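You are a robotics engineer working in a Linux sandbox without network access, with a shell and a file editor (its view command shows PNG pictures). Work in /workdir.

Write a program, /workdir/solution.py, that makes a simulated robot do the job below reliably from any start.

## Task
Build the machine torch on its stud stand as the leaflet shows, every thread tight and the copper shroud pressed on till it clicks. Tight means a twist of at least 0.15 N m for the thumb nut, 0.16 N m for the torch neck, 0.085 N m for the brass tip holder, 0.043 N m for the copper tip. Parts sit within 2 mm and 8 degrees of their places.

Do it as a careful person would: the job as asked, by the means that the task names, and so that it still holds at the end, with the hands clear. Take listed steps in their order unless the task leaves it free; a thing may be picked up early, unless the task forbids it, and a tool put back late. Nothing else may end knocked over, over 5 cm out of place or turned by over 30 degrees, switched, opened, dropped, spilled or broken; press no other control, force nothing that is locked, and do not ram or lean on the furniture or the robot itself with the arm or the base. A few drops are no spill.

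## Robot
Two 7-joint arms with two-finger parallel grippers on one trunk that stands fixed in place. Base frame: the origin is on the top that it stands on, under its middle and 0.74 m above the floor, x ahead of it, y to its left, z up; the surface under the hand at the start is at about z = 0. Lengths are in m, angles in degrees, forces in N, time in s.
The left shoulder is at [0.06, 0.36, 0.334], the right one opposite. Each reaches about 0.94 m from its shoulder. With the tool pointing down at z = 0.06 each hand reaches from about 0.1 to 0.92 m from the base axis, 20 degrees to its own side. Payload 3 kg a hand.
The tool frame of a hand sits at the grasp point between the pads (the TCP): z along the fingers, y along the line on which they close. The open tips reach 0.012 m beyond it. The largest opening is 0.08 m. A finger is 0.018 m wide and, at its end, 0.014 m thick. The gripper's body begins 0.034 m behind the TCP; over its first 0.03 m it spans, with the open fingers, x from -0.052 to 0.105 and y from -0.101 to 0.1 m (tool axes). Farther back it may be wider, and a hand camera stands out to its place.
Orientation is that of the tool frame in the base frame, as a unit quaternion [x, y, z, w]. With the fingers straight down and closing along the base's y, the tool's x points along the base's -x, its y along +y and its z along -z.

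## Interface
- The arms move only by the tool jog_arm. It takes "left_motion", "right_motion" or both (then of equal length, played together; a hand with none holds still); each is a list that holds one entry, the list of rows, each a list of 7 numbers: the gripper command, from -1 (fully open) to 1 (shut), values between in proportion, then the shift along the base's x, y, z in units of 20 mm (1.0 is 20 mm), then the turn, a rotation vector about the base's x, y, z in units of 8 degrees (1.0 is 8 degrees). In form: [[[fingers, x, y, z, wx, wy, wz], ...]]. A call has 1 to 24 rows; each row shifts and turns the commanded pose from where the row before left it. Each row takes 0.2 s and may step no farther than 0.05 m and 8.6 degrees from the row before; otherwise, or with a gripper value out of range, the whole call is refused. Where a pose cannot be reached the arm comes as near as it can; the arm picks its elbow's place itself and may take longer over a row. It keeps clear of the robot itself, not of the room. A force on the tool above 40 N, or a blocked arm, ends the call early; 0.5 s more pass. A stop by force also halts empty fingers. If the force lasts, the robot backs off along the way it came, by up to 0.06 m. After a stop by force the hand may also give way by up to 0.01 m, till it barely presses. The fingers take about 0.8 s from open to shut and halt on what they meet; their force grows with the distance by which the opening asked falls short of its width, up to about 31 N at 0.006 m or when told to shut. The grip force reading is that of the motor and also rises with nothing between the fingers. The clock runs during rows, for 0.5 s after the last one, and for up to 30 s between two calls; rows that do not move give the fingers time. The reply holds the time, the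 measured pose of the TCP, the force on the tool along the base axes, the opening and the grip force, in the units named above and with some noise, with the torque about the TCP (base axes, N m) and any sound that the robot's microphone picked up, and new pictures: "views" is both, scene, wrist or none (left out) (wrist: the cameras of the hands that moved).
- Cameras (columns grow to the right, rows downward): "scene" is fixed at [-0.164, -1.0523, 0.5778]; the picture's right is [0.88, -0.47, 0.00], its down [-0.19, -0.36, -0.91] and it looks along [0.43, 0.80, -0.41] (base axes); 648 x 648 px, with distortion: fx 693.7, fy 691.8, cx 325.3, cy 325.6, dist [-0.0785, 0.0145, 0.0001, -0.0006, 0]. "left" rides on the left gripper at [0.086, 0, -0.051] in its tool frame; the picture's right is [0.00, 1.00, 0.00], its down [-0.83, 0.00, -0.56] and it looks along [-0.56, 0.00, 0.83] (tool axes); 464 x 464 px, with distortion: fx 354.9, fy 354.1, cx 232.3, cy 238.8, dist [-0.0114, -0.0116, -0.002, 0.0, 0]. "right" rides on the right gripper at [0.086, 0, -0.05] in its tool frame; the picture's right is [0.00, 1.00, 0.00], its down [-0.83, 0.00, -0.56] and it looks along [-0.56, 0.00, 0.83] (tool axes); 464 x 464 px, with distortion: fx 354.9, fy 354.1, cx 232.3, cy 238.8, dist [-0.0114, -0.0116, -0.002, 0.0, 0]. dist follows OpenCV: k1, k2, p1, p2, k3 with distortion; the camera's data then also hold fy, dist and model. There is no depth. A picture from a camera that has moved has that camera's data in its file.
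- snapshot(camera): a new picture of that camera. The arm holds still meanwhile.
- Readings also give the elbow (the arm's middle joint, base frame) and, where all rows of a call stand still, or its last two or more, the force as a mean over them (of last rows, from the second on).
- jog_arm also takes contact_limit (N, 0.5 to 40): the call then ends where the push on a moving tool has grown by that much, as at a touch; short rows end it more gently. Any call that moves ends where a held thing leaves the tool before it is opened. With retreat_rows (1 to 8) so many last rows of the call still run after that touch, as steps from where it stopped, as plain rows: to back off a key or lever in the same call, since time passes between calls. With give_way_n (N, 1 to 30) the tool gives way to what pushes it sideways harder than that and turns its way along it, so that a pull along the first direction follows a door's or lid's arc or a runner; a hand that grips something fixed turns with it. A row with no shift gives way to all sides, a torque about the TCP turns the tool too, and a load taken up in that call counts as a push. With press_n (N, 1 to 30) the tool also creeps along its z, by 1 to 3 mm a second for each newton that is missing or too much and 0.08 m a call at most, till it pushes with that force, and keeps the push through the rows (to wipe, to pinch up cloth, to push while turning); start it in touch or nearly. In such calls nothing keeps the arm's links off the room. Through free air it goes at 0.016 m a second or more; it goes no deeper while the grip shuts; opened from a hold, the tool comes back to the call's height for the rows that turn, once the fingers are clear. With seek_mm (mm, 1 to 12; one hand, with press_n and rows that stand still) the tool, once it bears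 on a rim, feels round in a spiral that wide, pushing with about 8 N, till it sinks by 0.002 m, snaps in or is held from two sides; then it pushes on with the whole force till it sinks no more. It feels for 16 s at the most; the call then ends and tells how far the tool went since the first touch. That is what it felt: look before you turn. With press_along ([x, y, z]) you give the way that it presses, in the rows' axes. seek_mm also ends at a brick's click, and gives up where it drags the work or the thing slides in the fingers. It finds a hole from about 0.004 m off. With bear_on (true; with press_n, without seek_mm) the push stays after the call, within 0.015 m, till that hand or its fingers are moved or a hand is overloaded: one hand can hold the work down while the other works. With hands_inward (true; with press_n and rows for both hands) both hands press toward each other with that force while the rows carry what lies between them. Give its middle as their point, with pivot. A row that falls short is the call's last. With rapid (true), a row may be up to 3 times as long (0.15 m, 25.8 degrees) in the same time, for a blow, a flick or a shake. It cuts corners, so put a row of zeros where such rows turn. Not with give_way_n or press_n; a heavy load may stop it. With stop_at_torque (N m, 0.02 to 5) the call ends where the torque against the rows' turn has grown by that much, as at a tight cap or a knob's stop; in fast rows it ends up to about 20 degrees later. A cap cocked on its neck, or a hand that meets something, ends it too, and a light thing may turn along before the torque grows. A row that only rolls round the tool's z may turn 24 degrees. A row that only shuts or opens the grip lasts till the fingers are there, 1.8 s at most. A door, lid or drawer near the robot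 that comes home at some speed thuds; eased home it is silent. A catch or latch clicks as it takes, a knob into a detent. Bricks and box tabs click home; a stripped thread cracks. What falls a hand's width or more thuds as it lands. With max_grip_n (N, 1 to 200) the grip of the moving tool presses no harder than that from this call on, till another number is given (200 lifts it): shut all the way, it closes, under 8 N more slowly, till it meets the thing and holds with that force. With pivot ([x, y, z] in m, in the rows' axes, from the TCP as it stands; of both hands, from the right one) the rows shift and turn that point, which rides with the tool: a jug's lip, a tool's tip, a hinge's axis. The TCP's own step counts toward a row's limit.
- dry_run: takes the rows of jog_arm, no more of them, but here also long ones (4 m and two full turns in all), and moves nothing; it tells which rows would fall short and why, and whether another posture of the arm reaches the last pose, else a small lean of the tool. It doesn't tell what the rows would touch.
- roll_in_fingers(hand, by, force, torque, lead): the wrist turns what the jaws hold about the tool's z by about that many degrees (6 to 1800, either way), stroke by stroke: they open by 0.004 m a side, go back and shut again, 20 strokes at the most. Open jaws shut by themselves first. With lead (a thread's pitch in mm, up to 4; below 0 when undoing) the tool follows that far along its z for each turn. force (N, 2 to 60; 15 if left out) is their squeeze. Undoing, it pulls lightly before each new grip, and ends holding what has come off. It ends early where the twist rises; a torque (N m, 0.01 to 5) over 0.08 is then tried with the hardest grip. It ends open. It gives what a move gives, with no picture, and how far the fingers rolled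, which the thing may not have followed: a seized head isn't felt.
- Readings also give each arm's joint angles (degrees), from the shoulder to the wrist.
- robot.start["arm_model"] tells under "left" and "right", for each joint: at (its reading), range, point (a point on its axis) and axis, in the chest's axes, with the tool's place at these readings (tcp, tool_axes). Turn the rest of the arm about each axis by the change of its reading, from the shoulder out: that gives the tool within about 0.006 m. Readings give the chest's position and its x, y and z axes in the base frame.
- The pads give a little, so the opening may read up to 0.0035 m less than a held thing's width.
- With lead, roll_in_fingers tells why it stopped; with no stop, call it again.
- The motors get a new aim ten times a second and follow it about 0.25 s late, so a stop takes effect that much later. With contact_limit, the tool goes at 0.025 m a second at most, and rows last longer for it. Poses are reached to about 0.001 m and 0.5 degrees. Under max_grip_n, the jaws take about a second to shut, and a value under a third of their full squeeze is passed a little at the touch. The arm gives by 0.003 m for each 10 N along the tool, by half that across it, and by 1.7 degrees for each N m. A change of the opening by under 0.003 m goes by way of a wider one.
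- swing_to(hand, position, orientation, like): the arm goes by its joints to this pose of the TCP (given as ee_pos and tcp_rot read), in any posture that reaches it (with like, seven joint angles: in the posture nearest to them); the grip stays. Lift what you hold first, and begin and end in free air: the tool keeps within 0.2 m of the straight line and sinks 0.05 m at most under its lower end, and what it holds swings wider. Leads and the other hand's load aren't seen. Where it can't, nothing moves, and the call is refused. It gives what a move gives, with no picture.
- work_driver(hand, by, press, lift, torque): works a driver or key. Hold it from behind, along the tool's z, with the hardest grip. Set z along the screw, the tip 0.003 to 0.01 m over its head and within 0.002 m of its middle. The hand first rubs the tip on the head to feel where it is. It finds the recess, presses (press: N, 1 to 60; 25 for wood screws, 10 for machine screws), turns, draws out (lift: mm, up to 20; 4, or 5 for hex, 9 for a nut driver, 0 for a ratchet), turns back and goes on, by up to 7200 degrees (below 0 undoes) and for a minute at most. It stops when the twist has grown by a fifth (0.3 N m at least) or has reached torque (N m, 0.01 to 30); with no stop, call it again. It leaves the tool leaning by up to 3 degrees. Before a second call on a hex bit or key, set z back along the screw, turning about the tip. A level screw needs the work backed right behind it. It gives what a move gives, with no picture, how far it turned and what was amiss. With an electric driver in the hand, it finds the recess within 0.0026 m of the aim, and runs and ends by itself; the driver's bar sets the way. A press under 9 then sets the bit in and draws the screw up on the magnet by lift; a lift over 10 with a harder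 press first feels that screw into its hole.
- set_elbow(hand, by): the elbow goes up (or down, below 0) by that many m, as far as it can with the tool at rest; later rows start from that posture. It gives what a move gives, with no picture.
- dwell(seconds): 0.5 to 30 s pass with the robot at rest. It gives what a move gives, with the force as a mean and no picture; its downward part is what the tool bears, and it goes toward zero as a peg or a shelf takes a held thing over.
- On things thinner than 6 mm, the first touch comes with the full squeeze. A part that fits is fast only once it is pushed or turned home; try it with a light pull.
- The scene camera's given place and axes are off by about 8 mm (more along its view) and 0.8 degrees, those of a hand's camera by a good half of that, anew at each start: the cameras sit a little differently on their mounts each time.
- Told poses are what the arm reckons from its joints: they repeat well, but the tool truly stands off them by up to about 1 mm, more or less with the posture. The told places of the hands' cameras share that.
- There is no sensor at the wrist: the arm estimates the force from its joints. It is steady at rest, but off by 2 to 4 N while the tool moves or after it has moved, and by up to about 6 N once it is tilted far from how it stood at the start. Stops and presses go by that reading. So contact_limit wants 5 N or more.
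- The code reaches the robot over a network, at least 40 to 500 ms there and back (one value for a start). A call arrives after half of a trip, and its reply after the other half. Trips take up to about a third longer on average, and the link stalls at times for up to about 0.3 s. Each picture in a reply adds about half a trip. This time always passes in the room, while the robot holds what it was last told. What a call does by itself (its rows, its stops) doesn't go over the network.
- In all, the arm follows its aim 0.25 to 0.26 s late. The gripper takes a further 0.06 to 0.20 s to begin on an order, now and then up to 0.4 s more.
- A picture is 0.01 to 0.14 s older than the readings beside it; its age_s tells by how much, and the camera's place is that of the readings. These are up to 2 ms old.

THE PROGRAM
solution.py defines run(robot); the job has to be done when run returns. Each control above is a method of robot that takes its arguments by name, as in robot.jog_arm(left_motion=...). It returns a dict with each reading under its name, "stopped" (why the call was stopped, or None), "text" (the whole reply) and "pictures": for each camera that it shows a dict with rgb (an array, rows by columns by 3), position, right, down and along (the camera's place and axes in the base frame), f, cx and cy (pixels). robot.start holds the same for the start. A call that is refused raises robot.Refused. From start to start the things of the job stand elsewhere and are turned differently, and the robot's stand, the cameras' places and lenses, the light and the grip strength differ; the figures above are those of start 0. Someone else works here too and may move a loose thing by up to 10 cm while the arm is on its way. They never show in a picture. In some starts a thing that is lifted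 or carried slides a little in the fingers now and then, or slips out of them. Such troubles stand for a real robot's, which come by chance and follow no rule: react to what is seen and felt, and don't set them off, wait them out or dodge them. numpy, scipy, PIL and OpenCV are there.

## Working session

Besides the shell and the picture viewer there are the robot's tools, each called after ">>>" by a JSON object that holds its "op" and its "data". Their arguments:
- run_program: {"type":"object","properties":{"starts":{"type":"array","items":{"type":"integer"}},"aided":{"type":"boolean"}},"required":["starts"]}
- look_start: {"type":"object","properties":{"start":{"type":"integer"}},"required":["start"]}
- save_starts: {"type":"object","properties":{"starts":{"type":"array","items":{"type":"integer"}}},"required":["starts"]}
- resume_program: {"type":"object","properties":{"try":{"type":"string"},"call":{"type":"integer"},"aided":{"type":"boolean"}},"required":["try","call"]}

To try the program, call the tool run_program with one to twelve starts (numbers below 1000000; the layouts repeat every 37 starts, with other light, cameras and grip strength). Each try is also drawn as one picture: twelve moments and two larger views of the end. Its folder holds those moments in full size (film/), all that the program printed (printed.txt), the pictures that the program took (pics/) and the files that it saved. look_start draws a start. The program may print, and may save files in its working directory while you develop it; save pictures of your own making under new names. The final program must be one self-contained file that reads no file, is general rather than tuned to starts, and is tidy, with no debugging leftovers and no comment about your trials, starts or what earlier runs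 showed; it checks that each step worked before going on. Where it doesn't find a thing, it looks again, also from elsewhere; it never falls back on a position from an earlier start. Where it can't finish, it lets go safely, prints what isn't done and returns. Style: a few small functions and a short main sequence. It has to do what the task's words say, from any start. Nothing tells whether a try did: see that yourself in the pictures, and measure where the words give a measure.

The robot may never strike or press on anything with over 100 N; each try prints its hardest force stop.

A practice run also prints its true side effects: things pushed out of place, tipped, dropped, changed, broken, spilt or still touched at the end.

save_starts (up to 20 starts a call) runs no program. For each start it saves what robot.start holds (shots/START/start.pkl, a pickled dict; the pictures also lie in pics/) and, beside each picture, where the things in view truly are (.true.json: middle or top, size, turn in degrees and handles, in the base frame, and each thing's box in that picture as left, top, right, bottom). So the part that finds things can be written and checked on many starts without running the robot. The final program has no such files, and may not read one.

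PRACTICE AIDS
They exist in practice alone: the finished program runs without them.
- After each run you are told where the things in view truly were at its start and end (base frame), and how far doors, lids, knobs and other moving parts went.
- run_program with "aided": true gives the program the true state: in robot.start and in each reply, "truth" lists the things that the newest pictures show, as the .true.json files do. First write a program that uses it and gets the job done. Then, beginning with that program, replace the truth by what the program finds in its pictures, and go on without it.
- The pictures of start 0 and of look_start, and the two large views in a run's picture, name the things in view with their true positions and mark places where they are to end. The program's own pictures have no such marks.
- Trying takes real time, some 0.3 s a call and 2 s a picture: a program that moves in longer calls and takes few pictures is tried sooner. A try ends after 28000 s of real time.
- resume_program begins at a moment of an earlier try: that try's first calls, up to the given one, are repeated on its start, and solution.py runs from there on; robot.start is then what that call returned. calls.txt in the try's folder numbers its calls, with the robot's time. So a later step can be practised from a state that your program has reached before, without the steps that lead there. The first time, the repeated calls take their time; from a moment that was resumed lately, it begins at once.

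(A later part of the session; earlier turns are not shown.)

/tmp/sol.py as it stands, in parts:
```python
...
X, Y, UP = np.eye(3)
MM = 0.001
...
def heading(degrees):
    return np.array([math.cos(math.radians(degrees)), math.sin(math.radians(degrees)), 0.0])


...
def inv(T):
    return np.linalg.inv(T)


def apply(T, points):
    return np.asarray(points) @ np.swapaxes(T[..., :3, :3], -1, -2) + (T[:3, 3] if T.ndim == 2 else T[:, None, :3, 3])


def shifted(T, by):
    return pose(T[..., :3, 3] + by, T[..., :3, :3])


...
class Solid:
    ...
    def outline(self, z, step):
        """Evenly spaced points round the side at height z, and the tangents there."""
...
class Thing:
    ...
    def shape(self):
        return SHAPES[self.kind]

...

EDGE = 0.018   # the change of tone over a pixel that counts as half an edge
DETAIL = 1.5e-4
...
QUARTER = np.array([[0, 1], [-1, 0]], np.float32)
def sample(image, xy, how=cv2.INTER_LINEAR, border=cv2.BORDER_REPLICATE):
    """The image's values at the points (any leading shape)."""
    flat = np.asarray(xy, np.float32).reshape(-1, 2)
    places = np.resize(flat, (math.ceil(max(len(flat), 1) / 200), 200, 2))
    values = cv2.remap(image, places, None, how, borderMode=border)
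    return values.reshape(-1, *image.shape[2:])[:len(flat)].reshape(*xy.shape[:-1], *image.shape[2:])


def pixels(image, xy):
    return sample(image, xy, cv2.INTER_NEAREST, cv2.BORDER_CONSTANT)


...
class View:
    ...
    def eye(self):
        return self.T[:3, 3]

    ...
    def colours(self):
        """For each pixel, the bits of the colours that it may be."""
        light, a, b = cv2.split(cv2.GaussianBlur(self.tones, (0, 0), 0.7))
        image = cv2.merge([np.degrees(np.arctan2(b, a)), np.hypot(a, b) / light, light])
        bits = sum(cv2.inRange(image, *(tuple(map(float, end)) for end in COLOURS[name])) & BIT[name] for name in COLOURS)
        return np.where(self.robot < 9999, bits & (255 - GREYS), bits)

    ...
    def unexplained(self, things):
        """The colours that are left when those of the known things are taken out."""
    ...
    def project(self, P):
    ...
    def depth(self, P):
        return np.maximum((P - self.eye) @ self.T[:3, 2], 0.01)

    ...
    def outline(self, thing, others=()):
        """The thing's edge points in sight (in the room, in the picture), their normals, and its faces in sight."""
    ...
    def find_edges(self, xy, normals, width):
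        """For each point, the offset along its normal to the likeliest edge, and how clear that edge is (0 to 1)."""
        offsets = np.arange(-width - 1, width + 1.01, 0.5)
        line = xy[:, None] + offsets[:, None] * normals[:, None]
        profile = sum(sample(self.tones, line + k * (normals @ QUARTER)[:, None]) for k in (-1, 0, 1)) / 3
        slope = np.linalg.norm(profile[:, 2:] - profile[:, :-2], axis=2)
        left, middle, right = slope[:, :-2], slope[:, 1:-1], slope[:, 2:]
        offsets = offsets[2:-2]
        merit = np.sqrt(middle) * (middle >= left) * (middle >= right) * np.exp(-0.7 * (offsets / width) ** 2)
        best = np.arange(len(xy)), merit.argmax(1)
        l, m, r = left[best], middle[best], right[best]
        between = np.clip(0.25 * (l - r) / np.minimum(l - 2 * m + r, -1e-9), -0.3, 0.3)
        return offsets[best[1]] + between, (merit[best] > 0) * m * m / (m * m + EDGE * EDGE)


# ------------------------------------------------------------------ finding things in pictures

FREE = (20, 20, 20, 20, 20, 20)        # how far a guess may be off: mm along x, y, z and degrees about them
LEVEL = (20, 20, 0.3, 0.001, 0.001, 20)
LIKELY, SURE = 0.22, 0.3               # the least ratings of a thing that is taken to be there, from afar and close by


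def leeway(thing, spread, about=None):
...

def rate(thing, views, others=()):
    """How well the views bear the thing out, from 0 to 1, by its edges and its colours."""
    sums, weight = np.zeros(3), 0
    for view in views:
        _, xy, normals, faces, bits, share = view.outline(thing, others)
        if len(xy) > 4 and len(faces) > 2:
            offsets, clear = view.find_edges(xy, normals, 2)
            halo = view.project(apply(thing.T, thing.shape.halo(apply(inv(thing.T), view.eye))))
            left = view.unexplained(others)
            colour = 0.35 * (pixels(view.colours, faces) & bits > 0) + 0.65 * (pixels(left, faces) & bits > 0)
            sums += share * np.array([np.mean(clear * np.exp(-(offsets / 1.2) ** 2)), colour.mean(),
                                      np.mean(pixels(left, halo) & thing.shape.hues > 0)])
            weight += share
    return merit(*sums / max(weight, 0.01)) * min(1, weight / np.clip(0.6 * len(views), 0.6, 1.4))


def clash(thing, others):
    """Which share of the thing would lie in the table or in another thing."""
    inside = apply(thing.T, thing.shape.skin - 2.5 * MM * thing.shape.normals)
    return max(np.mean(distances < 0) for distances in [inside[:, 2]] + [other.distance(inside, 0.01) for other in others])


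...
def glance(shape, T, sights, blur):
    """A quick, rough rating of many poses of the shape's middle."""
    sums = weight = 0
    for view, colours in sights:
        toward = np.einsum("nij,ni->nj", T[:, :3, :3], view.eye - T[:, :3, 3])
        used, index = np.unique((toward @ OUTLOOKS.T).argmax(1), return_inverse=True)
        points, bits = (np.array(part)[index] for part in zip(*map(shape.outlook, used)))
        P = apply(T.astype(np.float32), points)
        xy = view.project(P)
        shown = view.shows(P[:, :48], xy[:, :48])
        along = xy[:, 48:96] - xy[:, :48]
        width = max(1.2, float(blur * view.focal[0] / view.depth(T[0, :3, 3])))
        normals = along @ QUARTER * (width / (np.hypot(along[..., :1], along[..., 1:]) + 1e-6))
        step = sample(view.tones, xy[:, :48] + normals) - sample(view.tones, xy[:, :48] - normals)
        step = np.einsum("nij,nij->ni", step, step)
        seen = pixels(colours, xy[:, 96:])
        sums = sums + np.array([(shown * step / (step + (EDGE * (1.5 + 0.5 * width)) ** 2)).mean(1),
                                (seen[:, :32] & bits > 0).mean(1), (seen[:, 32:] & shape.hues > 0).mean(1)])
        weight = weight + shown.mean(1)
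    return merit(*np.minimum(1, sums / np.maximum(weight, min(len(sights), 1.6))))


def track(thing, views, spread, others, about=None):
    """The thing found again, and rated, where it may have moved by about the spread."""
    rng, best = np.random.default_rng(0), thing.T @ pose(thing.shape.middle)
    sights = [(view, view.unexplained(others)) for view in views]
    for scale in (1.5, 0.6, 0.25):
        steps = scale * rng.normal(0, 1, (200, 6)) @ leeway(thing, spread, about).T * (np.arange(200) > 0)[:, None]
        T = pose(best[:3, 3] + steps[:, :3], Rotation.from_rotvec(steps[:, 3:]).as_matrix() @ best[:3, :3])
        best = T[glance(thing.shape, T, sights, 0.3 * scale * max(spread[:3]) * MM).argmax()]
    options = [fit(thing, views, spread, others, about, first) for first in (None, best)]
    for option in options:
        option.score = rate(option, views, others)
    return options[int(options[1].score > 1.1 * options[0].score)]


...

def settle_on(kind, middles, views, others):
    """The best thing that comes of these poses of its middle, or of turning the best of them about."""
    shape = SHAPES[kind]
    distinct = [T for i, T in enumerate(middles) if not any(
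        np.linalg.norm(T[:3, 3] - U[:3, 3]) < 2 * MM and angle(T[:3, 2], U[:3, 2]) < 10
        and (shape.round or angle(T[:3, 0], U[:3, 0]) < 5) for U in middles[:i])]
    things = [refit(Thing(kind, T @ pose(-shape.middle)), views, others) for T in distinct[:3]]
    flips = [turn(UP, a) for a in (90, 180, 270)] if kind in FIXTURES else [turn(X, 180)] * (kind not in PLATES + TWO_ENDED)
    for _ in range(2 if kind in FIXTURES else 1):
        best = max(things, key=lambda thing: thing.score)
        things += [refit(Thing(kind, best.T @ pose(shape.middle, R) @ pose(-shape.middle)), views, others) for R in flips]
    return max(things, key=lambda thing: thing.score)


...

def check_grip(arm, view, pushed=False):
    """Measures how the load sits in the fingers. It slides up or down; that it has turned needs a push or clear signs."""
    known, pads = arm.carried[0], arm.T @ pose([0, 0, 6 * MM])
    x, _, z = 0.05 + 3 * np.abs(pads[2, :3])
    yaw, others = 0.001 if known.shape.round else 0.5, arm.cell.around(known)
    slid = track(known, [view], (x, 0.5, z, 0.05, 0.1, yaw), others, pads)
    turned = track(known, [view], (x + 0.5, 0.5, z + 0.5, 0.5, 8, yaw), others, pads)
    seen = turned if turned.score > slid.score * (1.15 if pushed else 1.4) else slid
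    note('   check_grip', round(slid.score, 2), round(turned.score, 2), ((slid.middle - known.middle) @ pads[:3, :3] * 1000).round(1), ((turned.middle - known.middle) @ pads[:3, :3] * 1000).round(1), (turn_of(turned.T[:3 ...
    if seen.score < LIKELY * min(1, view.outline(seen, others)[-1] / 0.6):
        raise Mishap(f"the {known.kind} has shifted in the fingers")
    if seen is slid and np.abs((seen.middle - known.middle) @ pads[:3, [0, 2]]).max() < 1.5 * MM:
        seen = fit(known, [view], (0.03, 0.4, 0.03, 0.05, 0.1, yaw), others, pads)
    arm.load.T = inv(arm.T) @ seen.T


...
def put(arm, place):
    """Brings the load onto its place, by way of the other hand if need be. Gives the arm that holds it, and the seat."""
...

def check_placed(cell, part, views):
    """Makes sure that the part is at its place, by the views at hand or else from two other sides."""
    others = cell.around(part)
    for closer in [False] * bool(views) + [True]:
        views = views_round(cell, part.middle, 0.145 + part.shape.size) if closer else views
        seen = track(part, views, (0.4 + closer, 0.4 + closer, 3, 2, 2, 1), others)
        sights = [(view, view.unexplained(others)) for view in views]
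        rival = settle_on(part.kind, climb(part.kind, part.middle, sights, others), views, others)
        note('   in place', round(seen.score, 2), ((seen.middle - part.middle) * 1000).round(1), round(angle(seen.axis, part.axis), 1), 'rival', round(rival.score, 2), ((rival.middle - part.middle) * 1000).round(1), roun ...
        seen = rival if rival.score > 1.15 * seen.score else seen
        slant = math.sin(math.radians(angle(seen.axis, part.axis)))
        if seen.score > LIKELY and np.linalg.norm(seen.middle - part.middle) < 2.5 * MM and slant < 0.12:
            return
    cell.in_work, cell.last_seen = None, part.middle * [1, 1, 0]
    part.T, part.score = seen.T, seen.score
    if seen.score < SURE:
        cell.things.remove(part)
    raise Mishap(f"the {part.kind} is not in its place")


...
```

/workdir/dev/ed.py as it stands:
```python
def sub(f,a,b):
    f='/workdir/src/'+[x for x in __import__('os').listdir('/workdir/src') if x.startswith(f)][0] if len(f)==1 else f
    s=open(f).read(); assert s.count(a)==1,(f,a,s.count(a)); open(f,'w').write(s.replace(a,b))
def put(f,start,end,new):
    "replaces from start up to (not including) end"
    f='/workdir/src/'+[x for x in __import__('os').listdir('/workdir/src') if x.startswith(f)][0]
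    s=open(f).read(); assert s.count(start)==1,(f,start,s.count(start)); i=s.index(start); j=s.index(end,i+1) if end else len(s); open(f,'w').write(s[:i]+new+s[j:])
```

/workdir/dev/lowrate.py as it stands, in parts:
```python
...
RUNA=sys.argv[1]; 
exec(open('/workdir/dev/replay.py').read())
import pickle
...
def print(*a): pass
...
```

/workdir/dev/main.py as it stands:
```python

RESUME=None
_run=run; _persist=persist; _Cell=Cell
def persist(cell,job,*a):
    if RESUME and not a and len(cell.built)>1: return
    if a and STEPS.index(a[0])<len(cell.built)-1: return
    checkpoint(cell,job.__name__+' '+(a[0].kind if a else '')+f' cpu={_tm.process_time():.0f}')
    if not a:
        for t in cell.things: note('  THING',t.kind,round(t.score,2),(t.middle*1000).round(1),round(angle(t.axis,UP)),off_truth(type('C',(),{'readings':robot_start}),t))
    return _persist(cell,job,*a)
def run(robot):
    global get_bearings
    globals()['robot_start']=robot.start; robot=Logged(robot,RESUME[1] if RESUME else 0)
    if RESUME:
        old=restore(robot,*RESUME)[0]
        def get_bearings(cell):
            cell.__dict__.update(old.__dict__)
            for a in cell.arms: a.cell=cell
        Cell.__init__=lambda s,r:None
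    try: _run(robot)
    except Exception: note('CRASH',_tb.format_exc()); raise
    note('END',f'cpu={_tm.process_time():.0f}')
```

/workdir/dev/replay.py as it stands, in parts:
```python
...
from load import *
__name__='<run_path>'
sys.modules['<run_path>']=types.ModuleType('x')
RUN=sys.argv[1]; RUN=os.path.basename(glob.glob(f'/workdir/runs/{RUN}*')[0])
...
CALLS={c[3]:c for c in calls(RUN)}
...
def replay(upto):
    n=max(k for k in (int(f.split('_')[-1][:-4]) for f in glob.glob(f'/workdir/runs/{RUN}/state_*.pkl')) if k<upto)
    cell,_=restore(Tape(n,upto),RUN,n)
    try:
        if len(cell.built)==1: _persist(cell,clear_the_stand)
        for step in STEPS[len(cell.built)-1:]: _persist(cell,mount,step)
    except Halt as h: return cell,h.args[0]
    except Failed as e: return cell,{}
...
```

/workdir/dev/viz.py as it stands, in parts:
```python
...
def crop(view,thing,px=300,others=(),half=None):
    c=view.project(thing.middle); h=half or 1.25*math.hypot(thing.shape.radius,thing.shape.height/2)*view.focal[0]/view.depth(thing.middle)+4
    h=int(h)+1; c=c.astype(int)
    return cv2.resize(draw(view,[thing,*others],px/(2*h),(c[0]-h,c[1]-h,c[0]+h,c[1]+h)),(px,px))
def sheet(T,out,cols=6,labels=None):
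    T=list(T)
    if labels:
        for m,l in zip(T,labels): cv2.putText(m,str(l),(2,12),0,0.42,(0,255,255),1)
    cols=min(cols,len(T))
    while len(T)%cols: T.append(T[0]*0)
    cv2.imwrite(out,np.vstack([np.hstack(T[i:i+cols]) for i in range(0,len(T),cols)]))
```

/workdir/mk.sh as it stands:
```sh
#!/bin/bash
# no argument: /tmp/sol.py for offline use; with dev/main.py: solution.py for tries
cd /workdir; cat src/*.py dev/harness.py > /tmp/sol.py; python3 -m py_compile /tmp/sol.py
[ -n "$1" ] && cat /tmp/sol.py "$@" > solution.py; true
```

```bash
cd /workdir; cat > /tmp/an.py <<'E'
import pickle,numpy as np,cv2
D=sum((pickle.load(open(f'/tmp/nutf{i}.pkl','rb')) for i in (0,1)),[])
def wm(c,f): 
    w=np.array([r['share'] for r in c['R']]); return (w*np.array([f(r) for r in c['R']])).sum()/max(w.sum(),.01)*min(1,w.sum()/np.clip(0.6*len(w),.6,1.4)) if len(w) else 0
def base(r,w=1.2): return r['clear']*np.exp(-(r['off']/w)**2)
def sel(r,k=1): 
    a=(r['across']**2).sum(1); b=(r['along']**2).sum(1); return base(r)*np.clip((a-k*b)/(a+k*b+1e-9),0,1)
def sect(r,v,n=6):
    a=(np.arctan2(r['xy'][:,1],r['xy'][:,0])/(2*np.pi)*n)%n
    m=np.array([v[a.astype(int)==i].mean() for i in range(n) if (a.astype(int)==i).sum()>1]); return np.sqrt(m).mean()**2 if len(m) else 0
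def cl(r,E,w=1.2,k=2):
    a=(r['across']**2).sum(1); b=(r['along']**2).sum(1); m=np.maximum(a-k*b,0); return m/(m+E*E)*np.exp(-(r['off']/w)**2)
F={'score':lambda c:c['score'],'edge':lambda c:wm(c,lambda r:base(r).mean()),'sel1':lambda c:wm(c,lambda r:sel(r).mean()),'sel4':lambda c:wm(c,lambda r:sel(r,4).mean()),
 'sel4sect':lambda c:wm(c,lambda r:sect(r,sel(r,4))),'cl.018':lambda c:wm(c,lambda r:cl(r,.018).mean()),'cl.01':lambda c:wm(c,lambda r:cl(r,.01).mean()),'cl.01k6':lambda c:wm(c,lambda r:cl(r,.01,1.2,6).mean()),
 'cl.007k10':lambda c:wm(c,lambda r:cl(r,.007,1.2,10).mean()),'cl.01k6w.8':lambda c:wm(c,lambda r:cl(r,.01,.8,6).mean()),
 'detail':lambda c:wm(c,lambda r:r['detail']),'c0':lambda c:wm(c,lambda r:r['c0']),'c1':lambda c:wm(c,lambda r:r['c1'])}
def col(c): return min(1,wm(c,lambda r:.35*r['c0']+.65*r['c1'])/.8)**.7
for k in list(F)[1:10]: F[k+'*col']=(lambda f:lambda c:f(c)*col(c))(F[k])
if __name__=='__main__':
  for kind in ('thumb nut','gas diffuser'):
    P=[c for c in D if c['kind']==kind and c['d']<0.004]; N=[c for c in D if c['kind']==kind and c['d']>0.02]
    print(kind,len(P),len(N))
    for k,f in F.items():
        p=np.sort([f(c) for c in P]); n=np.sort([f(c) for c in N])[::-1]
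        print(f'{k:16s} pos',p[[0,1,2,4,8,len(p)//2]].round(2),'neg',n[[0,1,2,4,8,16,len(n)//2]].round(2),'errs',sum((p<x).sum() for x in n))
E
python3 /tmp/an.py
```

```text
thumb nut 118 250
score            pos [0.28 0.31 0.32 0.38 0.39 0.52] neg [0.5  0.47 0.47 0.47 0.43 0.38 0.25] errs 462
edge             pos [0.28 0.32 0.32 0.36 0.39 0.54] neg [0.63 0.56 0.56 0.52 0.5  0.46 0.28] errs 1051
sel1             pos [0.15 0.18 0.22 0.23 0.27 0.47] neg [0.56 0.52 0.5  0.48 0.43 0.37 0.16] errs 1328
sel4             pos [0.1  0.1  0.13 0.15 0.18 0.39] neg [0.5  0.49 0.47 0.45 0.4  0.35 0.1 ] errs 2103
sel4sect         pos [0.07 0.09 0.12 0.13 0.18 0.38] neg [0.31 0.3  0.28 0.26 0.23 0.22 0.06] errs 548
cl.018           pos [0.16 0.21 0.24 0.26 0.29 0.5 ] neg [0.59 0.53 0.51 0.48 0.44 0.38 0.18] errs 1099
cl.01            pos [0.2  0.28 0.28 0.3  0.35 0.56] neg [0.63 0.56 0.54 0.51 0.47 0.43 0.22] errs 918
cl.01k6          pos [0.15 0.17 0.2  0.22 0.26 0.5 ] neg [0.58 0.54 0.52 0.48 0.45 0.39 0.15] errs 1319
cl.007k10        pos [0.13 0.15 0.17 0.19 0.22 0.49] neg [0.56 0.54 0.52 0.49 0.44 0.38 0.13] errs 1608
cl.01k6w.8       pos [0.12 0.12 0.15 0.16 0.2  0.4 ] neg [0.56 0.52 0.5  0.48 0.41 0.35 0.12] errs 1991
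detail           pos [0.46 0.49 0.52 0.57 0.6  0.73] neg [0.8  0.76 0.69 0.68 0.66 0.61 0.37] errs 596
c0               pos [0.66 0.75 0.76 0.77 0.8  0.94] neg [1.  1.  1.  1.  1.  1.  0.8] errs 5546
c1               pos [0.58 0.6  0.62 0.64 0.71 0.93] neg [1.   1.   1.   1.   0.95 0.92 0.77] errs 4977
edge*col         pos [0.28 0.32 0.32 0.36 0.38 0.54] neg [0.55 0.53 0.53 0.52 0.47 0.43 0.26] errs 775
sel1*col         pos [0.15 0.18 0.22 0.23 0.26 0.47] neg [0.49 0.49 0.48 0.47 0.42 0.35 0.15] errs 1049
sel4*col         pos [0.1  0.1  0.13 0.15 0.18 0.39] neg [0.47 0.47 0.45 0.43 0.38 0.33 0.09] errs 1855
sel4sect*col     pos [0.07 0.09 0.12 0.13 0.18 0.38] neg [0.28 0.27 0.25 0.25 0.23 0.21 0.06] errs 464
cl.018*col       pos [0.16 0.21 0.24 0.26 0.29 0.5 ] neg [0.51 0.49 0.49 0.48 0.42 0.36 0.17] errs 867
cl.01*col        pos [0.2  0.28 0.28 0.3  0.32 0.56] neg [0.55 0.53 0.51 0.5  0.45 0.41 0.2 ] errs 712
cl.01k6*col      pos [0.15 0.17 0.2  0.22 0.25 0.5 ] neg [0.51 0.5  0.5  0.47 0.42 0.37 0.14] errs 1073
cl.007k10*col    pos [0.13 0.15 0.17 0.19 0.22 0.48] neg [0.51 0.49 0.49 0.47 0.42 0.36 0.12] errs 1351
cl.01k6w.8*col   pos [0.12 0.12 0.15 0.16 0.2  0.4 ] neg [0.49 0.49 0.48 0.46 0.38 0.33 0.1 ] errs 1718
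gas diffuser 85 79
score            pos [0.39 0.4  0.41 0.44 0.46 0.65] neg [0.55 0.54 0.53 0.53 0.49 0.34 0.27] errs 129
edge             pos [0.39 0.4  0.45 0.46 0.51 0.66] neg [0.6  0.59 0.59 0.59 0.48 0.4  0.3 ] errs 213
sel1             pos [0.27 0.3  0.39 0.4  0.42 0.61] neg [0.55 0.54 0.54 0.52 0.44 0.32 0.18] errs 238
sel4             pos [0.2  0.21 0.28 0.29 0.33 0.54] neg [0.52 0.5  0.5  0.47 0.41 0.26 0.12] errs 319
sel4sect         pos [0.16 0.2  0.23 0.27 0.31 0.49] neg [0.27 0.25 0.25 0.21 0.17 0.13 0.06] errs 22
cl.018           pos [0.3  0.34 0.42 0.43 0.47 0.64] neg [0.56 0.55 0.55 0.53 0.45 0.34 0.21] errs 212
cl.01            pos [0.33 0.38 0.44 0.47 0.5  0.69] neg [0.59 0.59 0.58 0.56 0.47 0.38 0.24] errs 181
cl.01k6          pos [0.25 0.3  0.38 0.41 0.43 0.64] neg [0.57 0.56 0.55 0.54 0.44 0.33 0.17] errs 240
cl.007k10        pos [0.23 0.26 0.35 0.37 0.4  0.63] neg [0.57 0.55 0.54 0.52 0.43 0.32 0.15] errs 271
cl.01k6w.8       pos [0.15 0.23 0.29 0.3  0.33 0.53] neg [0.53 0.52 0.49 0.48 0.42 0.3  0.13] errs 366
detail           pos [0.68 0.68 0.68 0.77 0.8  0.87] neg [0.68 0.67 0.66 0.6  0.57 0.52 0.43] errs 3
c0               pos [0.69 0.72 0.73 0.75 0.85 0.97] neg [1.   0.99 0.99 0.99 0.95 0.93 0.85] errs 1117
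c1               pos [0.48 0.49 0.64 0.65 0.77 0.94] neg [1.   0.96 0.95 0.95 0.93 0.87 0.78] errs 1127
edge*col         pos [0.39 0.4  0.45 0.46 0.5  0.65] neg [0.6  0.59 0.59 0.59 0.48 0.39 0.28] errs 200
sel1*col         pos [0.27 0.3  0.34 0.4  0.42 0.61] neg [0.55 0.54 0.54 0.52 0.44 0.3  0.17] errs 240
sel4*col         pos [0.2  0.21 0.26 0.29 0.33 0.53] neg [0.52 0.5  0.5  0.47 0.41 0.26 0.11] errs 317
sel4sect*col     pos [0.16 0.2  0.23 0.27 0.31 0.47] neg [0.27 0.25 0.25 0.21 0.16 0.11 0.06] errs 21
cl.018*col       pos [0.3  0.34 0.37 0.42 0.47 0.63] neg [0.56 0.55 0.55 0.53 0.45 0.32 0.19] errs 210
cl.01*col        pos [0.33 0.38 0.39 0.47 0.5  0.67] neg [0.59 0.59 0.58 0.56 0.47 0.36 0.21] errs 178
cl.01k6*col      pos [0.25 0.3  0.33 0.41 0.43 0.63] neg [0.57 0.56 0.55 0.54 0.44 0.32 0.16] errs 248
cl.007k10*col    pos [0.23 0.26 0.3  0.37 0.4  0.61] neg [0.57 0.55 0.54 0.52 0.43 0.3  0.15] errs 275
cl.01k6w.8*col   pos [0.15 0.23 0.26 0.3  0.33 0.52] neg [0.53 0.52 0.49 0.48 0.42 0.28 0.13] errs 359
```

```bash
cd /workdir; cat > /tmp/an2.py <<'E'
exec(open('/tmp/an.py').read().split("if __name__")[0]); exec(open('/workdir/dev/viz.py').read())
kind='thumb nut'
P=sorted([c for c in D if c['kind']==kind and c['d']<0.004],key=lambda c:c['score'])[:18]; N=sorted([c for c in D if c['kind']==kind and c['d']>0.02],key=lambda c:-c['score'])[:30]
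T=[np.hstack((c['crops']*2)[:2]) for c in P+N]
sheet(T,'/tmp/a.png',6,[f"{c['st']} {c['score']:.2f} t{c['tilt']:.0f} s{F['sel4sect'](c):.2f} d{F['detail'](c):.2f}" for c in P+N])
E
python3 /tmp/an2.py
```

```text
(no output)
```

View /tmp/a.png

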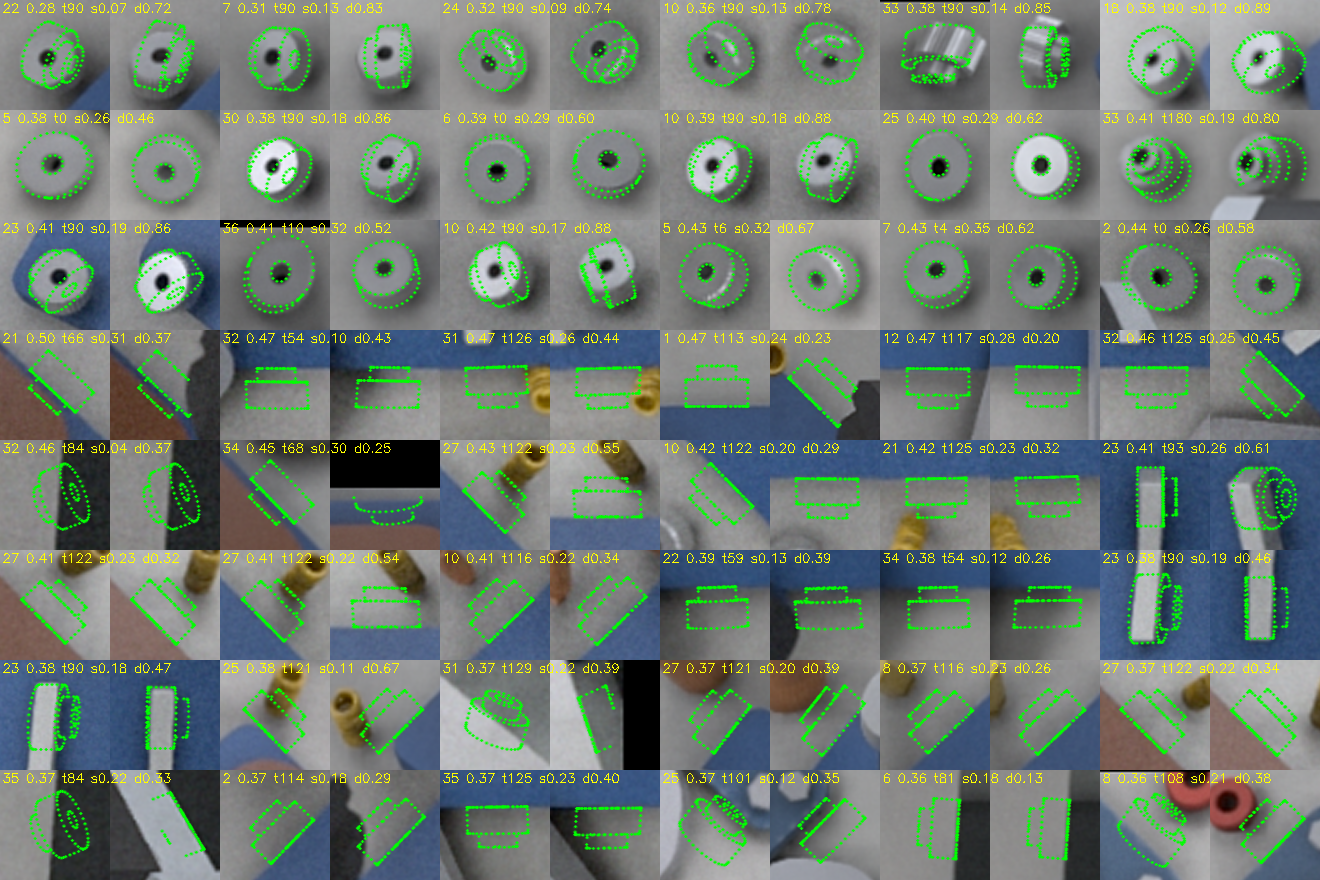

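```bash
cd /workdir; cat > /tmp/an3.py <<'E'
exec(open('/tmp/an.py').read().split("if __name__")[0])
import scipy.linalg as sl
def ev(r,v):
    n=r['n']; return np.clip(sl.eigh(n.T@(n*v[:,None]),n.T@n+1e-3*np.eye(2),eigvals_only=True),0,1)
G={'score':F['score'],'geo':lambda c:wm(c,lambda r:np.sqrt(ev(r,base(r)).prod())),'min':lambda c:wm(c,lambda r:ev(r,base(r))[0]),
 'geo sel1':lambda c:wm(c,lambda r:np.sqrt(ev(r,sel(r)).prod())),'min sel1':lambda c:wm(c,lambda r:ev(r,sel(r))[0]),
 'geo cl':lambda c:wm(c,lambda r:np.sqrt(ev(r,cl(r,.018,1.2,1)).prod())),'min cl':lambda c:wm(c,lambda r:ev(r,cl(r,.018,1.2,1))[0]),
 'min cl.012':lambda c:wm(c,lambda r:ev(r,cl(r,.012,1.2,2))[0]),'min cl.012k4':lambda c:wm(c,lambda r:ev(r,cl(r,.012,1.2,4))[0]),'geo cl.012':lambda c:wm(c,lambda r:np.sqrt(ev(r,cl(r,.012,1.2,2)).prod())),'detail':F['detail']}
for kind in ('thumb nut','gas diffuser'):
    P=[c for c in D if c['kind']==kind and c['d']<0.004]; N=[c for c in D if c['kind']==kind and c['d']>0.02]
    P=[c for c in P if c['score']>=max(o['score'] for o in P if o['st']==c['st'] and np.linalg.norm(o['p']-c['p'])<0.01)]
    print(kind,len(P),len(N))
    for k,f in G.items():
        p=np.sort([f(c) for c in P]); n=np.sort([f(c) for c in N])[::-1]
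        print(f'{k:16s} pos',p[[0,1,2,4,8,len(p)//2]].round(2),'neg',n[[0,1,2,4,8,16,len(n)//2]].round(2),'errs',sum((p<x).sum() for x in n))
E
python3 /tmp/an3.py
```

```text
thumb nut 70 250
score            pos [0.38 0.39 0.4  0.44 0.47 0.54] neg [0.5  0.47 0.47 0.47 0.43 0.38 0.25] errs 92
geo              pos [0.38 0.39 0.39 0.44 0.47 0.55] neg [0.43 0.4  0.4  0.39 0.36 0.34 0.24] errs 19
min              pos [0.33 0.33 0.33 0.37 0.4  0.48] neg [0.35 0.34 0.33 0.32 0.3  0.28 0.18] errs 10
geo sel1         pos [0.34 0.34 0.34 0.35 0.38 0.49] neg [0.27 0.27 0.25 0.22 0.2  0.18 0.1 ] errs 0
min sel1         pos [0.27 0.27 0.28 0.29 0.31 0.41] neg [0.2  0.18 0.17 0.16 0.14 0.13 0.06] errs 0
geo cl           pos [0.37 0.38 0.38 0.4  0.42 0.53] neg [0.33 0.29 0.28 0.28 0.26 0.22 0.14] errs 0
min cl           pos [0.31 0.32 0.32 0.33 0.35 0.46] neg [0.25 0.22 0.22 0.2  0.18 0.18 0.09] errs 0
min cl.012       pos [0.33 0.33 0.34 0.35 0.37 0.48] neg [0.24 0.2  0.2  0.2  0.19 0.17 0.08] errs 0
min cl.012k4     pos [0.27 0.28 0.31 0.32 0.34 0.44] neg [0.19 0.18 0.18 0.17 0.15 0.13 0.05] errs 0
geo cl.012       pos [0.41 0.41 0.41 0.42 0.44 0.56] neg [0.32 0.28 0.28 0.27 0.24 0.22 0.13] errs 0
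detail           pos [0.46 0.49 0.55 0.58 0.6  0.71] neg [0.8  0.76 0.69 0.68 0.66 0.61 0.37] errs 467
gas diffuser 36 79
score            pos [0.46 0.53 0.57 0.6  0.62 0.69] neg [0.55 0.54 0.53 0.53 0.49 0.34 0.27] errs 13
geo              pos [0.45 0.51 0.51 0.57 0.63 0.69] neg [0.42 0.4  0.37 0.37 0.34 0.3  0.24] errs 0
min              pos [0.4  0.42 0.43 0.51 0.56 0.64] neg [0.31 0.27 0.26 0.25 0.24 0.22 0.18] errs 0
geo sel1         pos [0.4  0.43 0.44 0.48 0.57 0.64] neg [0.25 0.25 0.24 0.23 0.18 0.16 0.12] errs 0
min sel1         pos [0.34 0.36 0.37 0.44 0.49 0.57] neg [0.15 0.13 0.12 0.11 0.1  0.09 0.07] errs 0
geo cl           pos [0.44 0.48 0.48 0.54 0.6  0.68] neg [0.31 0.29 0.28 0.28 0.23 0.2  0.16] errs 0
min cl           pos [0.38 0.4  0.4  0.48 0.53 0.61] neg [0.19 0.18 0.18 0.16 0.14 0.13 0.1 ] errs 0
min cl.012       pos [0.39 0.4  0.42 0.48 0.54 0.64] neg [0.2  0.19 0.18 0.15 0.14 0.12 0.09] errs 0
min cl.012k4     pos [0.36 0.37 0.4  0.46 0.51 0.61] neg [0.16 0.13 0.12 0.11 0.09 0.09 0.06] errs 0
geo cl.012       pos [0.46 0.48 0.5  0.56 0.61 0.69] neg [0.31 0.31 0.3  0.26 0.22 0.2  0.15] errs 0
detail           pos [0.68 0.77 0.8  0.83 0.84 0.89] neg [0.68 0.67 0.66 0.6  0.57 0.52 0.43] errs 1
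```

```bash
cd /workdir; cat > /tmp/e.py <<'E'
exec(open('/workdir/dev/ed.py').read())
sub('c','EDGE = 0.018   # the change of tone over a pixel that counts as half an edge','EDGE = 0.012   # the change of tone over a pixel that counts as half an edge')
put('c','        profile = sum(sample(self.tones','\n\n# ------------------------------------------------------------------ finding things','''        profiles = [sample(self.tones, line + k * (normals @ QUARTER)[:, None]) for k in (-1, 0, 1)]
        profile = sum(profiles) / 3
        slope = np.linalg.norm(profile[:, 2:] - profile[:, :-2], axis=2)
        left, middle, right = slope[:, :-2], slope[:, 1:-1], slope[:, 2:]
        power = np.maximum(middle ** 2 - 0.5 * ((profiles[2] - profiles[0])[:, 2:-2] ** 2).sum(2), 0)   # a crossing edge has none
        offsets = offsets[2:-2]
        merit = power ** 0.25 * (middle >= left) * (middle >= right) * np.exp(-0.7 * (offsets / width) ** 2)
        best = np.arange(len(xy)), merit.argmax(1)
        l, m, r = left[best], middle[best], right[best]
        between = np.clip(0.25 * (l - r) / np.minimum(l - 2 * m + r, -1e-9), -0.3, 0.3)
        return offsets[best[1]] + between, (merit[best] > 0) * power[best] / (power[best] + EDGE ** 2)

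    def edge_share(self, xy, normals, tolerance):
        """Which share of an outline lies on edges, in the direction in which it does so least."""
        offsets, clear = self.find_edges(xy, normals, round(3.4 * tolerance) / 2)
        found = normals.T @ (normals * (clear * np.exp(-(offsets / tolerance) ** 2))[:, None])
        return np.linalg.eigvals(inv(normals.T @ normals + 0.01 * np.eye(2)) @ found).real.min()
''')
put('c','def rate(','\n\ndef clash(','''def rate(thing, views, others=(), trust=0.0):
    """How well the views bear the thing out, from 0 to 1, by its edges and, the less it is trusted, by its colours."""
    sums, weight = np.zeros(3), 0
    for view in views:
        _, xy, normals, faces, bits, share = view.outline(thing, others)
        if len(xy) > 4 and len(faces) > 2:
            edge = view.edge_share(xy, normals, max(1.2, 0.5 * MM * view.focal[0] / view.depth(thing.middle)))
            halo = view.project(apply(thing.T, thing.shape.halo(apply(inv(thing.T), view.eye))))
            left = view.unexplained(others)
            colour = 0.35 * (pixels(view.colours, faces) & bits > 0) + 0.65 * (pixels(left, faces) & bits > 0)
            sums += share * np.array([edge, trust + (1 - trust) * colour.mean(), np.mean(pixels(left, halo) & thing.shape.hues > 0)])
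            weight += share
    return merit(*sums / max(weight, 0.01)) * min(1, weight / np.clip(0.6 * len(views), 0.6, 1.4))
''')
sub('c','(EDGE * (1.5 + 0.5 * width))','(EDGE * (2.25 + 0.75 * width))')
sub('c','''        option.score = rate(option, views, others)
    return options''','''        option.score = rate(option, views, others, TRUST)
    return options''')
sub('c','''from afar and close by
''','''from afar and close by
TRUST = 0.5                            # the trust in a thing that was seen or felt there just now
''')
E
python3 /tmp/e.py; ./mk.sh; cat > dev/cmp.py <<'E'
"old against new ratings on a run's close-ups"
import sys,re,os,glob
exec(open('/workdir/dev/replay.py').read())
import pickle,copy
N={'__name__':'<run_path>'}; exec(open('/tmp/sol.py').read(),N)
def nv(v):
    w=object.__new__(N['View']); w.__dict__.update(v.__dict__); return w
OUT=[]
rng=np.random.default_rng(0)
def err(t):
    n=CELL_N(); 
    while n>0 and 'truth' not in CALLS[n][2]: n-=1
    return min([np.linalg.norm(np.array(x['centre'])-t.middle) for x in CALLS[n][2]['truth'] if x['name']==t.kind]+[0.099])*1000
_track=track
def track(thing,views,spread,others,about=None):
    r=_track(thing,views,spread,others,about); fn=sys._getframe(1).f_code.co_name
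    if not(fn=='check_grip' and spread[4]>1):
        V=[nv(v) for v in views]; s=N['track'](thing,V,spread,others,about)
        off=Thing(thing.kind,shifted(thing.T,heading(rng.uniform(0,360))*0.7*thing.shape.width+0.004*UP)); f=N['track'](off,V,spread,others,None if about is None else about)
        last=lambda t:N['rate'](t,V[-1:],others,0.5)/max(0.05,min(1,V[-1].outline(t,others)[-1]/0.6))
        OUT.append(dict(run=RUN,n=CELL_N(),fn=fn,kind=r.kind,old=r.score,new=s.score,last=last(s),neg=last(f),negd=np.linalg.norm(f.middle-r.middle)*1000,d=(s.middle-r.middle)*1000,eo=err(r),en=err(s),crop=crop(views[-1],s,160) if last(s)<0.25 else None))
    return r
_so=settle_on
def settle_on(kind,middles,views,others):
    r=_so(kind,middles,views,others); fn=sys._getframe(1).f_code.co_name
    if fn!='check_placed':
        s=N['settle_on'](kind,middles,[nv(v) for v in views],others)
        OUT.append(dict(run=RUN,n=CELL_N(),fn=fn,kind=r.kind,old=r.score,new=s.score,last=s.score,neg=0,negd=0,d=(s.middle-r.middle)*1000,eo=err(r),en=err(s),crop=crop(views[-1],s,160) if (s.score<0.3)==(err(s)<5) else None))
    return r
_Tape=Tape
class Tape(_Tape):
    def __init__(s,*a): _Tape.__init__(s,*a); globals()['CELL_N']=lambda:s.n
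def print(*a): pass
states=sorted(int(f.split('_')[-1][:-4]) for f in glob.glob(f'/workdir/runs/{RUN}/state_*.pkl'))
for a,b in zip(states,states[1:]+[max(CALLS)]):
    try: replay(b)
    except AssertionError as e: pass
pickle.dump(OUT,open(f'/tmp/cmp_{RUN}.pkl','wb'))
E
export OMP_NUM_THREADS=1; time (echo 40 42 43 44 45 51 70 71 | tr ' ' '\n' | xargs -P2 -I{} python3 dev/cmp.py 028_start{})
```

```text
Still running in the background as job /tmp/bash_jobs.1000/39a6b0e0c418 (pid 9318).
```

```bash
cd /workdir; grep -h "lower .* of 0" runs/028_*/log.txt; for s in 39 71; do grep -n -B3 -A3 "above 40\|force on the tool" runs/028_start$s/log.txt | cut -c1-330 | head -30; done; grep -h STOP runs/028_*/log.txt | sed 's/.*STOP [0-9]* //' | sed 's/[0-9.]\+/N/g' | cut -c1-150 | sort | uniq -c | sort -rn
```

```text
   lower -0.4 of 0 [ 0.7 -0.4]
   lower -0.0 of 0 [0.4 0. ]
   lower 0.9 of 0 [ 0.5 -0.2]
   lower -1.5 of 0 [ 0.1 -0.6]
   lower -0.5 of 0 [ 0.2 -0. ]
   lower -0.0 of 0 [0.  0.4]
   lower 11.8 of 0 [ 0.1 -0.1]
   lower 0.8 of 0 [-0.2 -0.2]
   lower -0.1 of 0 [-0.2  0.3]
   lower 8.9 of 0 [-0.3 -1. ]
   lower 1.4 of 0 [-0.  -0.1]
   lower 3.1 of 0 [0.1 0.3]
   lower -0.4 of 0 [-0.2 -0.5]
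   lower -0.7 of 0 [ 0.3 -0.2]
   lower 0.8 of 0 [0.3 0. ]
   lower 1.3 of 0 [ 0.3 -0.4]
   lower 9.6 of 0 [ 0.3 -0. ]
   lower -1.0 of 0 [ 0.2 -0.4]
   lower -0.3 of 0 [-0.1 -0.2]
   lower -1.0 of 0 [ 0.7 -0.3]
   lower -1.0 of 0 [-0.1 -0. ]
   lower -1.2 of 0 [-0.3 -0.3]
   lower -1.6 of 0 [-0.2  0.8]
   lower -0.5 of 0 [-0.2 -0.3]
   lower 0.2 of 0 [0.1 0.2]
203-#160 t=241.4 rt=476 jog_arm {'right_motion': '1x[1.0, 0.001, -0.001, -0.163, 0.005, -0.0, -0.001]'} p=[0.2906, -0.1449, 0.0981] F=[0.2, -1.0, -0.8] M=[0.09, 0.04, 0.0] g=0.0494 25.0N   
204-#161 t=246.7 rt=482 jog_arm {'right_motion': '24x[1.0, 0.0, 0.0, -0.118, -0.0, -0.0, -0.0]', 'contact_limit': 6} p=[0.2904, -0.1454, 0.0402] F=[-0.5, -0.8, -0.2] M=[0.15, -0.14, 0.03] g=0.0494 24.4N   
205-#162 t=248.2 rt=485 jog_arm {'right_motion': '5x[1.0, 0.0, 0.0, -0.118, -0.0, -0.0, -0.0]', 'contact_limit': 6} p=[0.2903, -0.1452, 0.0342] F=[-0.6, -1.4, -1.6] M=[0.15, -0.05, -0.05] g=0.0494 25.4N STOP 5 (right hand): TOUCH  
206:#163 t=249.3 rt=486 jog_arm {'right_motion': '1x[1, 0, 0, 0, 0, 0, 0]'} p=[0.2904, -0.1453, 0.0342] F=[1.0, -1.3, 3.5] M=[-0.04, -0.1, 0.06] g=0.0494 25.0N STOP 1 (right hand): the force on the tool passed its limit at 40 N (the readings are from after the stop) {'stops so far': '1, the hardest at 40 N'} 
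207-   lower 2.2 of 62.8 [ 0.5 -0.3]
208-#164 t=250.6 rt=488 jog_arm {'right_motion': '1x[-0.48, 0.0, 0.0, 0.0, 0.0, 0.0, 0.0]'} p=[0.2903, -0.1455, 0.034] F=[0.4, -1.2, 0.4] M=[0.13, -0.04, 0.1] g=0.0594 0.1N  {'stops so far': '1, the hardest at 40 N'} 
209-#165 t=251.6 rt=488 jog_arm {'right_motion': '2x[-0.48, 0.0, -0.001, 0.375, 0.0, 0.0, 0.0]'} p=[0.2901, -0.1458, 0.0489] F=[-0.4, 0.0, 1.1] M=[-0.1, -0.07, 0.07] g=0.0594 0.1N  {'stops so far': '1, the hardest at 40 N'} 
--
385-#303 t=438.0 rt=726 jog_arm {'right_motion': '1x[1.0, 0.0, 0.0, 0.0, 0.0, 0.0, 0.0]', 'max_grip_n': 25} p=[0.3943, -0.0371, 0.3352] F=[0.6, -1.1, -0.4] M=[0.02, 0.14, 0.1] g=0.0104 22.8N  {'stops so far': '1, the hardest at 40 N'} 
386-#304 t=439.1 rt=727 jog_arm {'left_motion': '1x[0.5, 0.0, 0.0, 0.0, 0.0, 0.0, 0.0]'} p=[0.3883, -0.0237, 0.3097] F=[-3.3, -4.1, -3.8] M=[-0.37, 0.22, 0.32] g=0.0195 0.1N  {'stops so far': '1, the hardest at 40 N'} 
387-#305 t=440.1 rt=728 jog_arm {'left_motion': '2x[0.5, -0.079, 0.153, -0.333, 0.0, 0.0, 0.0]'} p=[0.3846, -0.017, 0.296] F=[-3.5, -4.5, -2.9] M=[-0.35, 0.1, 0.34] g=0.0195 0.0N  {'stops so far': '1, the hardest at 40 N'} 
388:#306 t=441.1 rt=729 jog_arm {'left_motion': '2x[0.5, -0.238, 0.46, -0.999, 0.0, 0.0, 0.0]'} p=[0.3794, -0.0082, 0.2789] F=[-2.6, -4.1, -4.6] M=[-0.34, -0.02, 0.11] g=0.0195 0.2N STOP 2 (left hand): the force on the tool passed its limit at 40 N (the readings are from after the stop) {'the left wrist leant on something, up to
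389-#307 t=441.9 rt=730 jog_arm {'right_motion': '1x[1.0, 0.337, -0.658, 1.305, 0.0, 0.0, 0.0]'} p=[0.4011, -0.0502, 0.3616] F=[1.1, 0.1, -0.4] M=[-0.08, 0.12, -0.04] g=0.0104 23.3N  {'the left wrist leant on something, up to 15 N': '', 'hardest press of base, trunk or arm so far': '34 N', 'stops so far': '2, the hardest at 40 N
390-#308 t=444.3 rt=734 swing_to left[-27, 26, 17, 118, 57, 107, -195] p=[0.5092, 0.2492, 0.2602] F=[-3.4, -3.4, -1.5] M=[0.12, 0.14, 0.01] g=0.0195 0.1N  {'the left wrist leant on something, up to 14 N': '', 'hardest press of base, trunk or arm so far': '34 N', 'stops so far': '2, the hardest at 40 N'} 
391-#309 t=446.4 rt=736 swing_to left[-50, 2, 0, 98, 0, 81, -195] p=[0.4268, 0.7986, 0.4613] F=[1.2, -0.8, -0.2] M=[0.06, 0.15, -0.07] g=0.0195 0.1N  {'hardest press of base, trunk or arm so far': '34 N', 'stops so far': '2, the hardest at 40 N'} 
213-   aim 3 0.58 [-0.4  0.6 -0.7] [-0.   -0.   -0.16]
214-#172 t=256.2 rt=495 jog_arm {'right_motion': '1x[1.0, 0.024, -0.003, -0.151, -0.0, -0.0, -0.025]'} p=[0.2901, 0.0069, 0.0982] F=[0.6, -0.8, -0.5] M=[0.03, 0.0, 0.03] g=0.0493 20.6N   
215-#173 t=261.6 rt=501 jog_arm {'right_motion': '24x[1.0, 0.0, 0.0, -0.118, -0.0, 0.0, 0.0]', 'contact_limit': 6} p=[0.2903, 0.0068, 0.0406] F=[0.1, 1.3, 1.2] M=[-0.12, 0.03, 0.02] g=0.0493 20.1N   
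216:#174 t=263.0 rt=503 jog_arm {'right_motion': '5x[1.0, 0.0, 0.0, -0.118, -0.0, 0.0, 0.0]', 'contact_limit': 6} p=[0.2906, 0.0065, 0.0346] F=[0.0, 1.2, 0.5] M=[-0.22, 0.09, -0.03] g=0.0493 20.2N STOP 5 (right hand): the force on the tool passed its limit at 40 N (the readings are from after the stop) {'stops so far': '1, the h
217-#175 t=263.8 rt=505 jog_arm {'right_motion': '1x[1, 0, 0, 0, 0, 0, 0]'} p=[0.2906, 0.0065, 0.0346] F=[0.6, 1.1, 0.8] M=[-0.21, 0.08, -0.04] g=0.0493 20.1N  {'stops so far': '1, the hardest at 40 N'} 
218-   lower 2.2 of 62.8 [-0.2 -0.2]
219-#176 t=264.8 rt=506 jog_arm {'right_motion': '1x[-0.48, 0.0, 0.0, 0.0, 0.0, 0.0, 0.0]'} p=[0.2906, 0.0065, 0.0346] F=[0.3, 1.2, 0.8] M=[-0.21, 0.08, -0.08] g=0.0595 0.0N  {'stops so far': '1, the hardest at 40 N'} 
     50 (right hand): TOUCH  
     46 (left hand): the torque grew by the amount asked  
     38 (left hand): TOUCH  
     28 (right hand): the torque grew by the amount asked  
     21 (right hand): TOUCH {'head pan, tilt': [N, N]} 
     17 (right hand): the torque grew by the amount asked {'head pan, tilt': [N, N]} 
     12 (left hand): the torque grew by the amount asked {'hardest press of base, trunk or arm so far': 'N N', 'stops so far': 'N, the hardest at N N'} 
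     10 (left hand): TOUCH {'head pan, tilt': [N, N]} 
      6 (right hand): TOUCH {'stops so far': 'N, the hardest at N N'} 
      5 (right hand): TOUCH {'hardest press of base, trunk or arm so far': 'N N', 'stops so far': 'N, the hardest at N N'} 
      4 (left hand): the arm was blocked (forearm on something outside) {'the left forearm leant on something, up to N N': '', 'hardest press of base, trunk o
      3 (right hand): it sank and bears again, or is held from two sides {'the right tool went since the first touch': [N, -N, -N], 'head pan, tilt': [N, N], 
      3 (right hand): it sank and bears again, or is held from two sides {'the right tool went since the first touch': [-N, -N, N], 'head pan, tilt': [N, N]} 
      3 (left hand): the torque grew by the amount asked {'head pan, tilt': [N, N]} 
      2 (right hand): the force on the tool passed its limit at N N (the readings are from after the stop) {'stops so far': 'N, the hardest at N N'} 
      2 (right hand): it sank and bears again, or is held from two sides {'the right tool went since the first touch': [-N, -N, -N]} 
      2 (right hand): TOUCH {'heard': 'snap'} 
      2 (left hand): the held thing left the tool  
      2 (left hand): TOUCH {'hardest press of base, trunk or arm so far': 'N N', 'stops so far': 'N, the hardest at N N'} 
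      1 (right hand): it sank and bears again, or is held from two sides {'the right tool went since the first touch': [N, -N, -N]} 
      1 (right hand): it sank and bears again, or is held from two sides {'the right tool went since the first touch': [-N, N, N]} 
      1 (right hand): it sank and bears again, or is held from two sides {'the right tool went since the first touch': [-N, N, -N]} 
      1 (right hand): TOUCH {'head pan, tilt': [N, N], 'heard': 'snap'} 
      1 (left hand): the force on the tool passed its limit at N N (the readings are from after the stop) {'the left wrist leant on something, up to N N': '',
      1 (left hand): it sank and bears again, or is held from two sides {'the left tool went since the first touch': [N, N, N]} 
      1 (left hand): it sank and bears again, or is held from two sides {'the left tool went since the first touch': [N, N, -N]} 
      1 (left hand): it sank and bears again, or is held from two sides {'the left tool went since the first touch': [N, N, -N], 'head pan, tilt': [N, N]} 
      1 (left hand): it sank and bears again, or is held from two sides {'the left tool went since the first touch': [N, -N, -N]} 
      1 (left hand): it sank and bears again, or is held from two sides {'the left tool went since the first touch': [-N, N, -N]} 
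      1 (left hand): it sank and bears again, or is held from two sides {'the left tool went since the first touch': [-N, -N, -N]} 
      1 (left hand): TOUCH {'stops so far': 'N, the hardest at N N'} 
      1 #N t=N rt=N swing_to right[N, N, N, N, N, N, -N] p=[N, -N, N] F=[-N, -N, -N] M=[N, N, -N] g=N NN STOP stopped (right hand): the held thing left the to
      1 #N t=N rt=N swing_to left[N, N, N, N, N, N, -N] p=[N, N, N] F=[-N, -N, -N] M=[N, N, -N] g=N NN STOP stopped (left hand): the held thing left the tool 
      1 #N t=N rt=N swing_to left[N, N, N, N, -N, N, -N] p=[N, N, N] F=[N, -N, N] M=[N, N, -N] g=N NN STOP stopped (left hand): the held thing left the tool {
```

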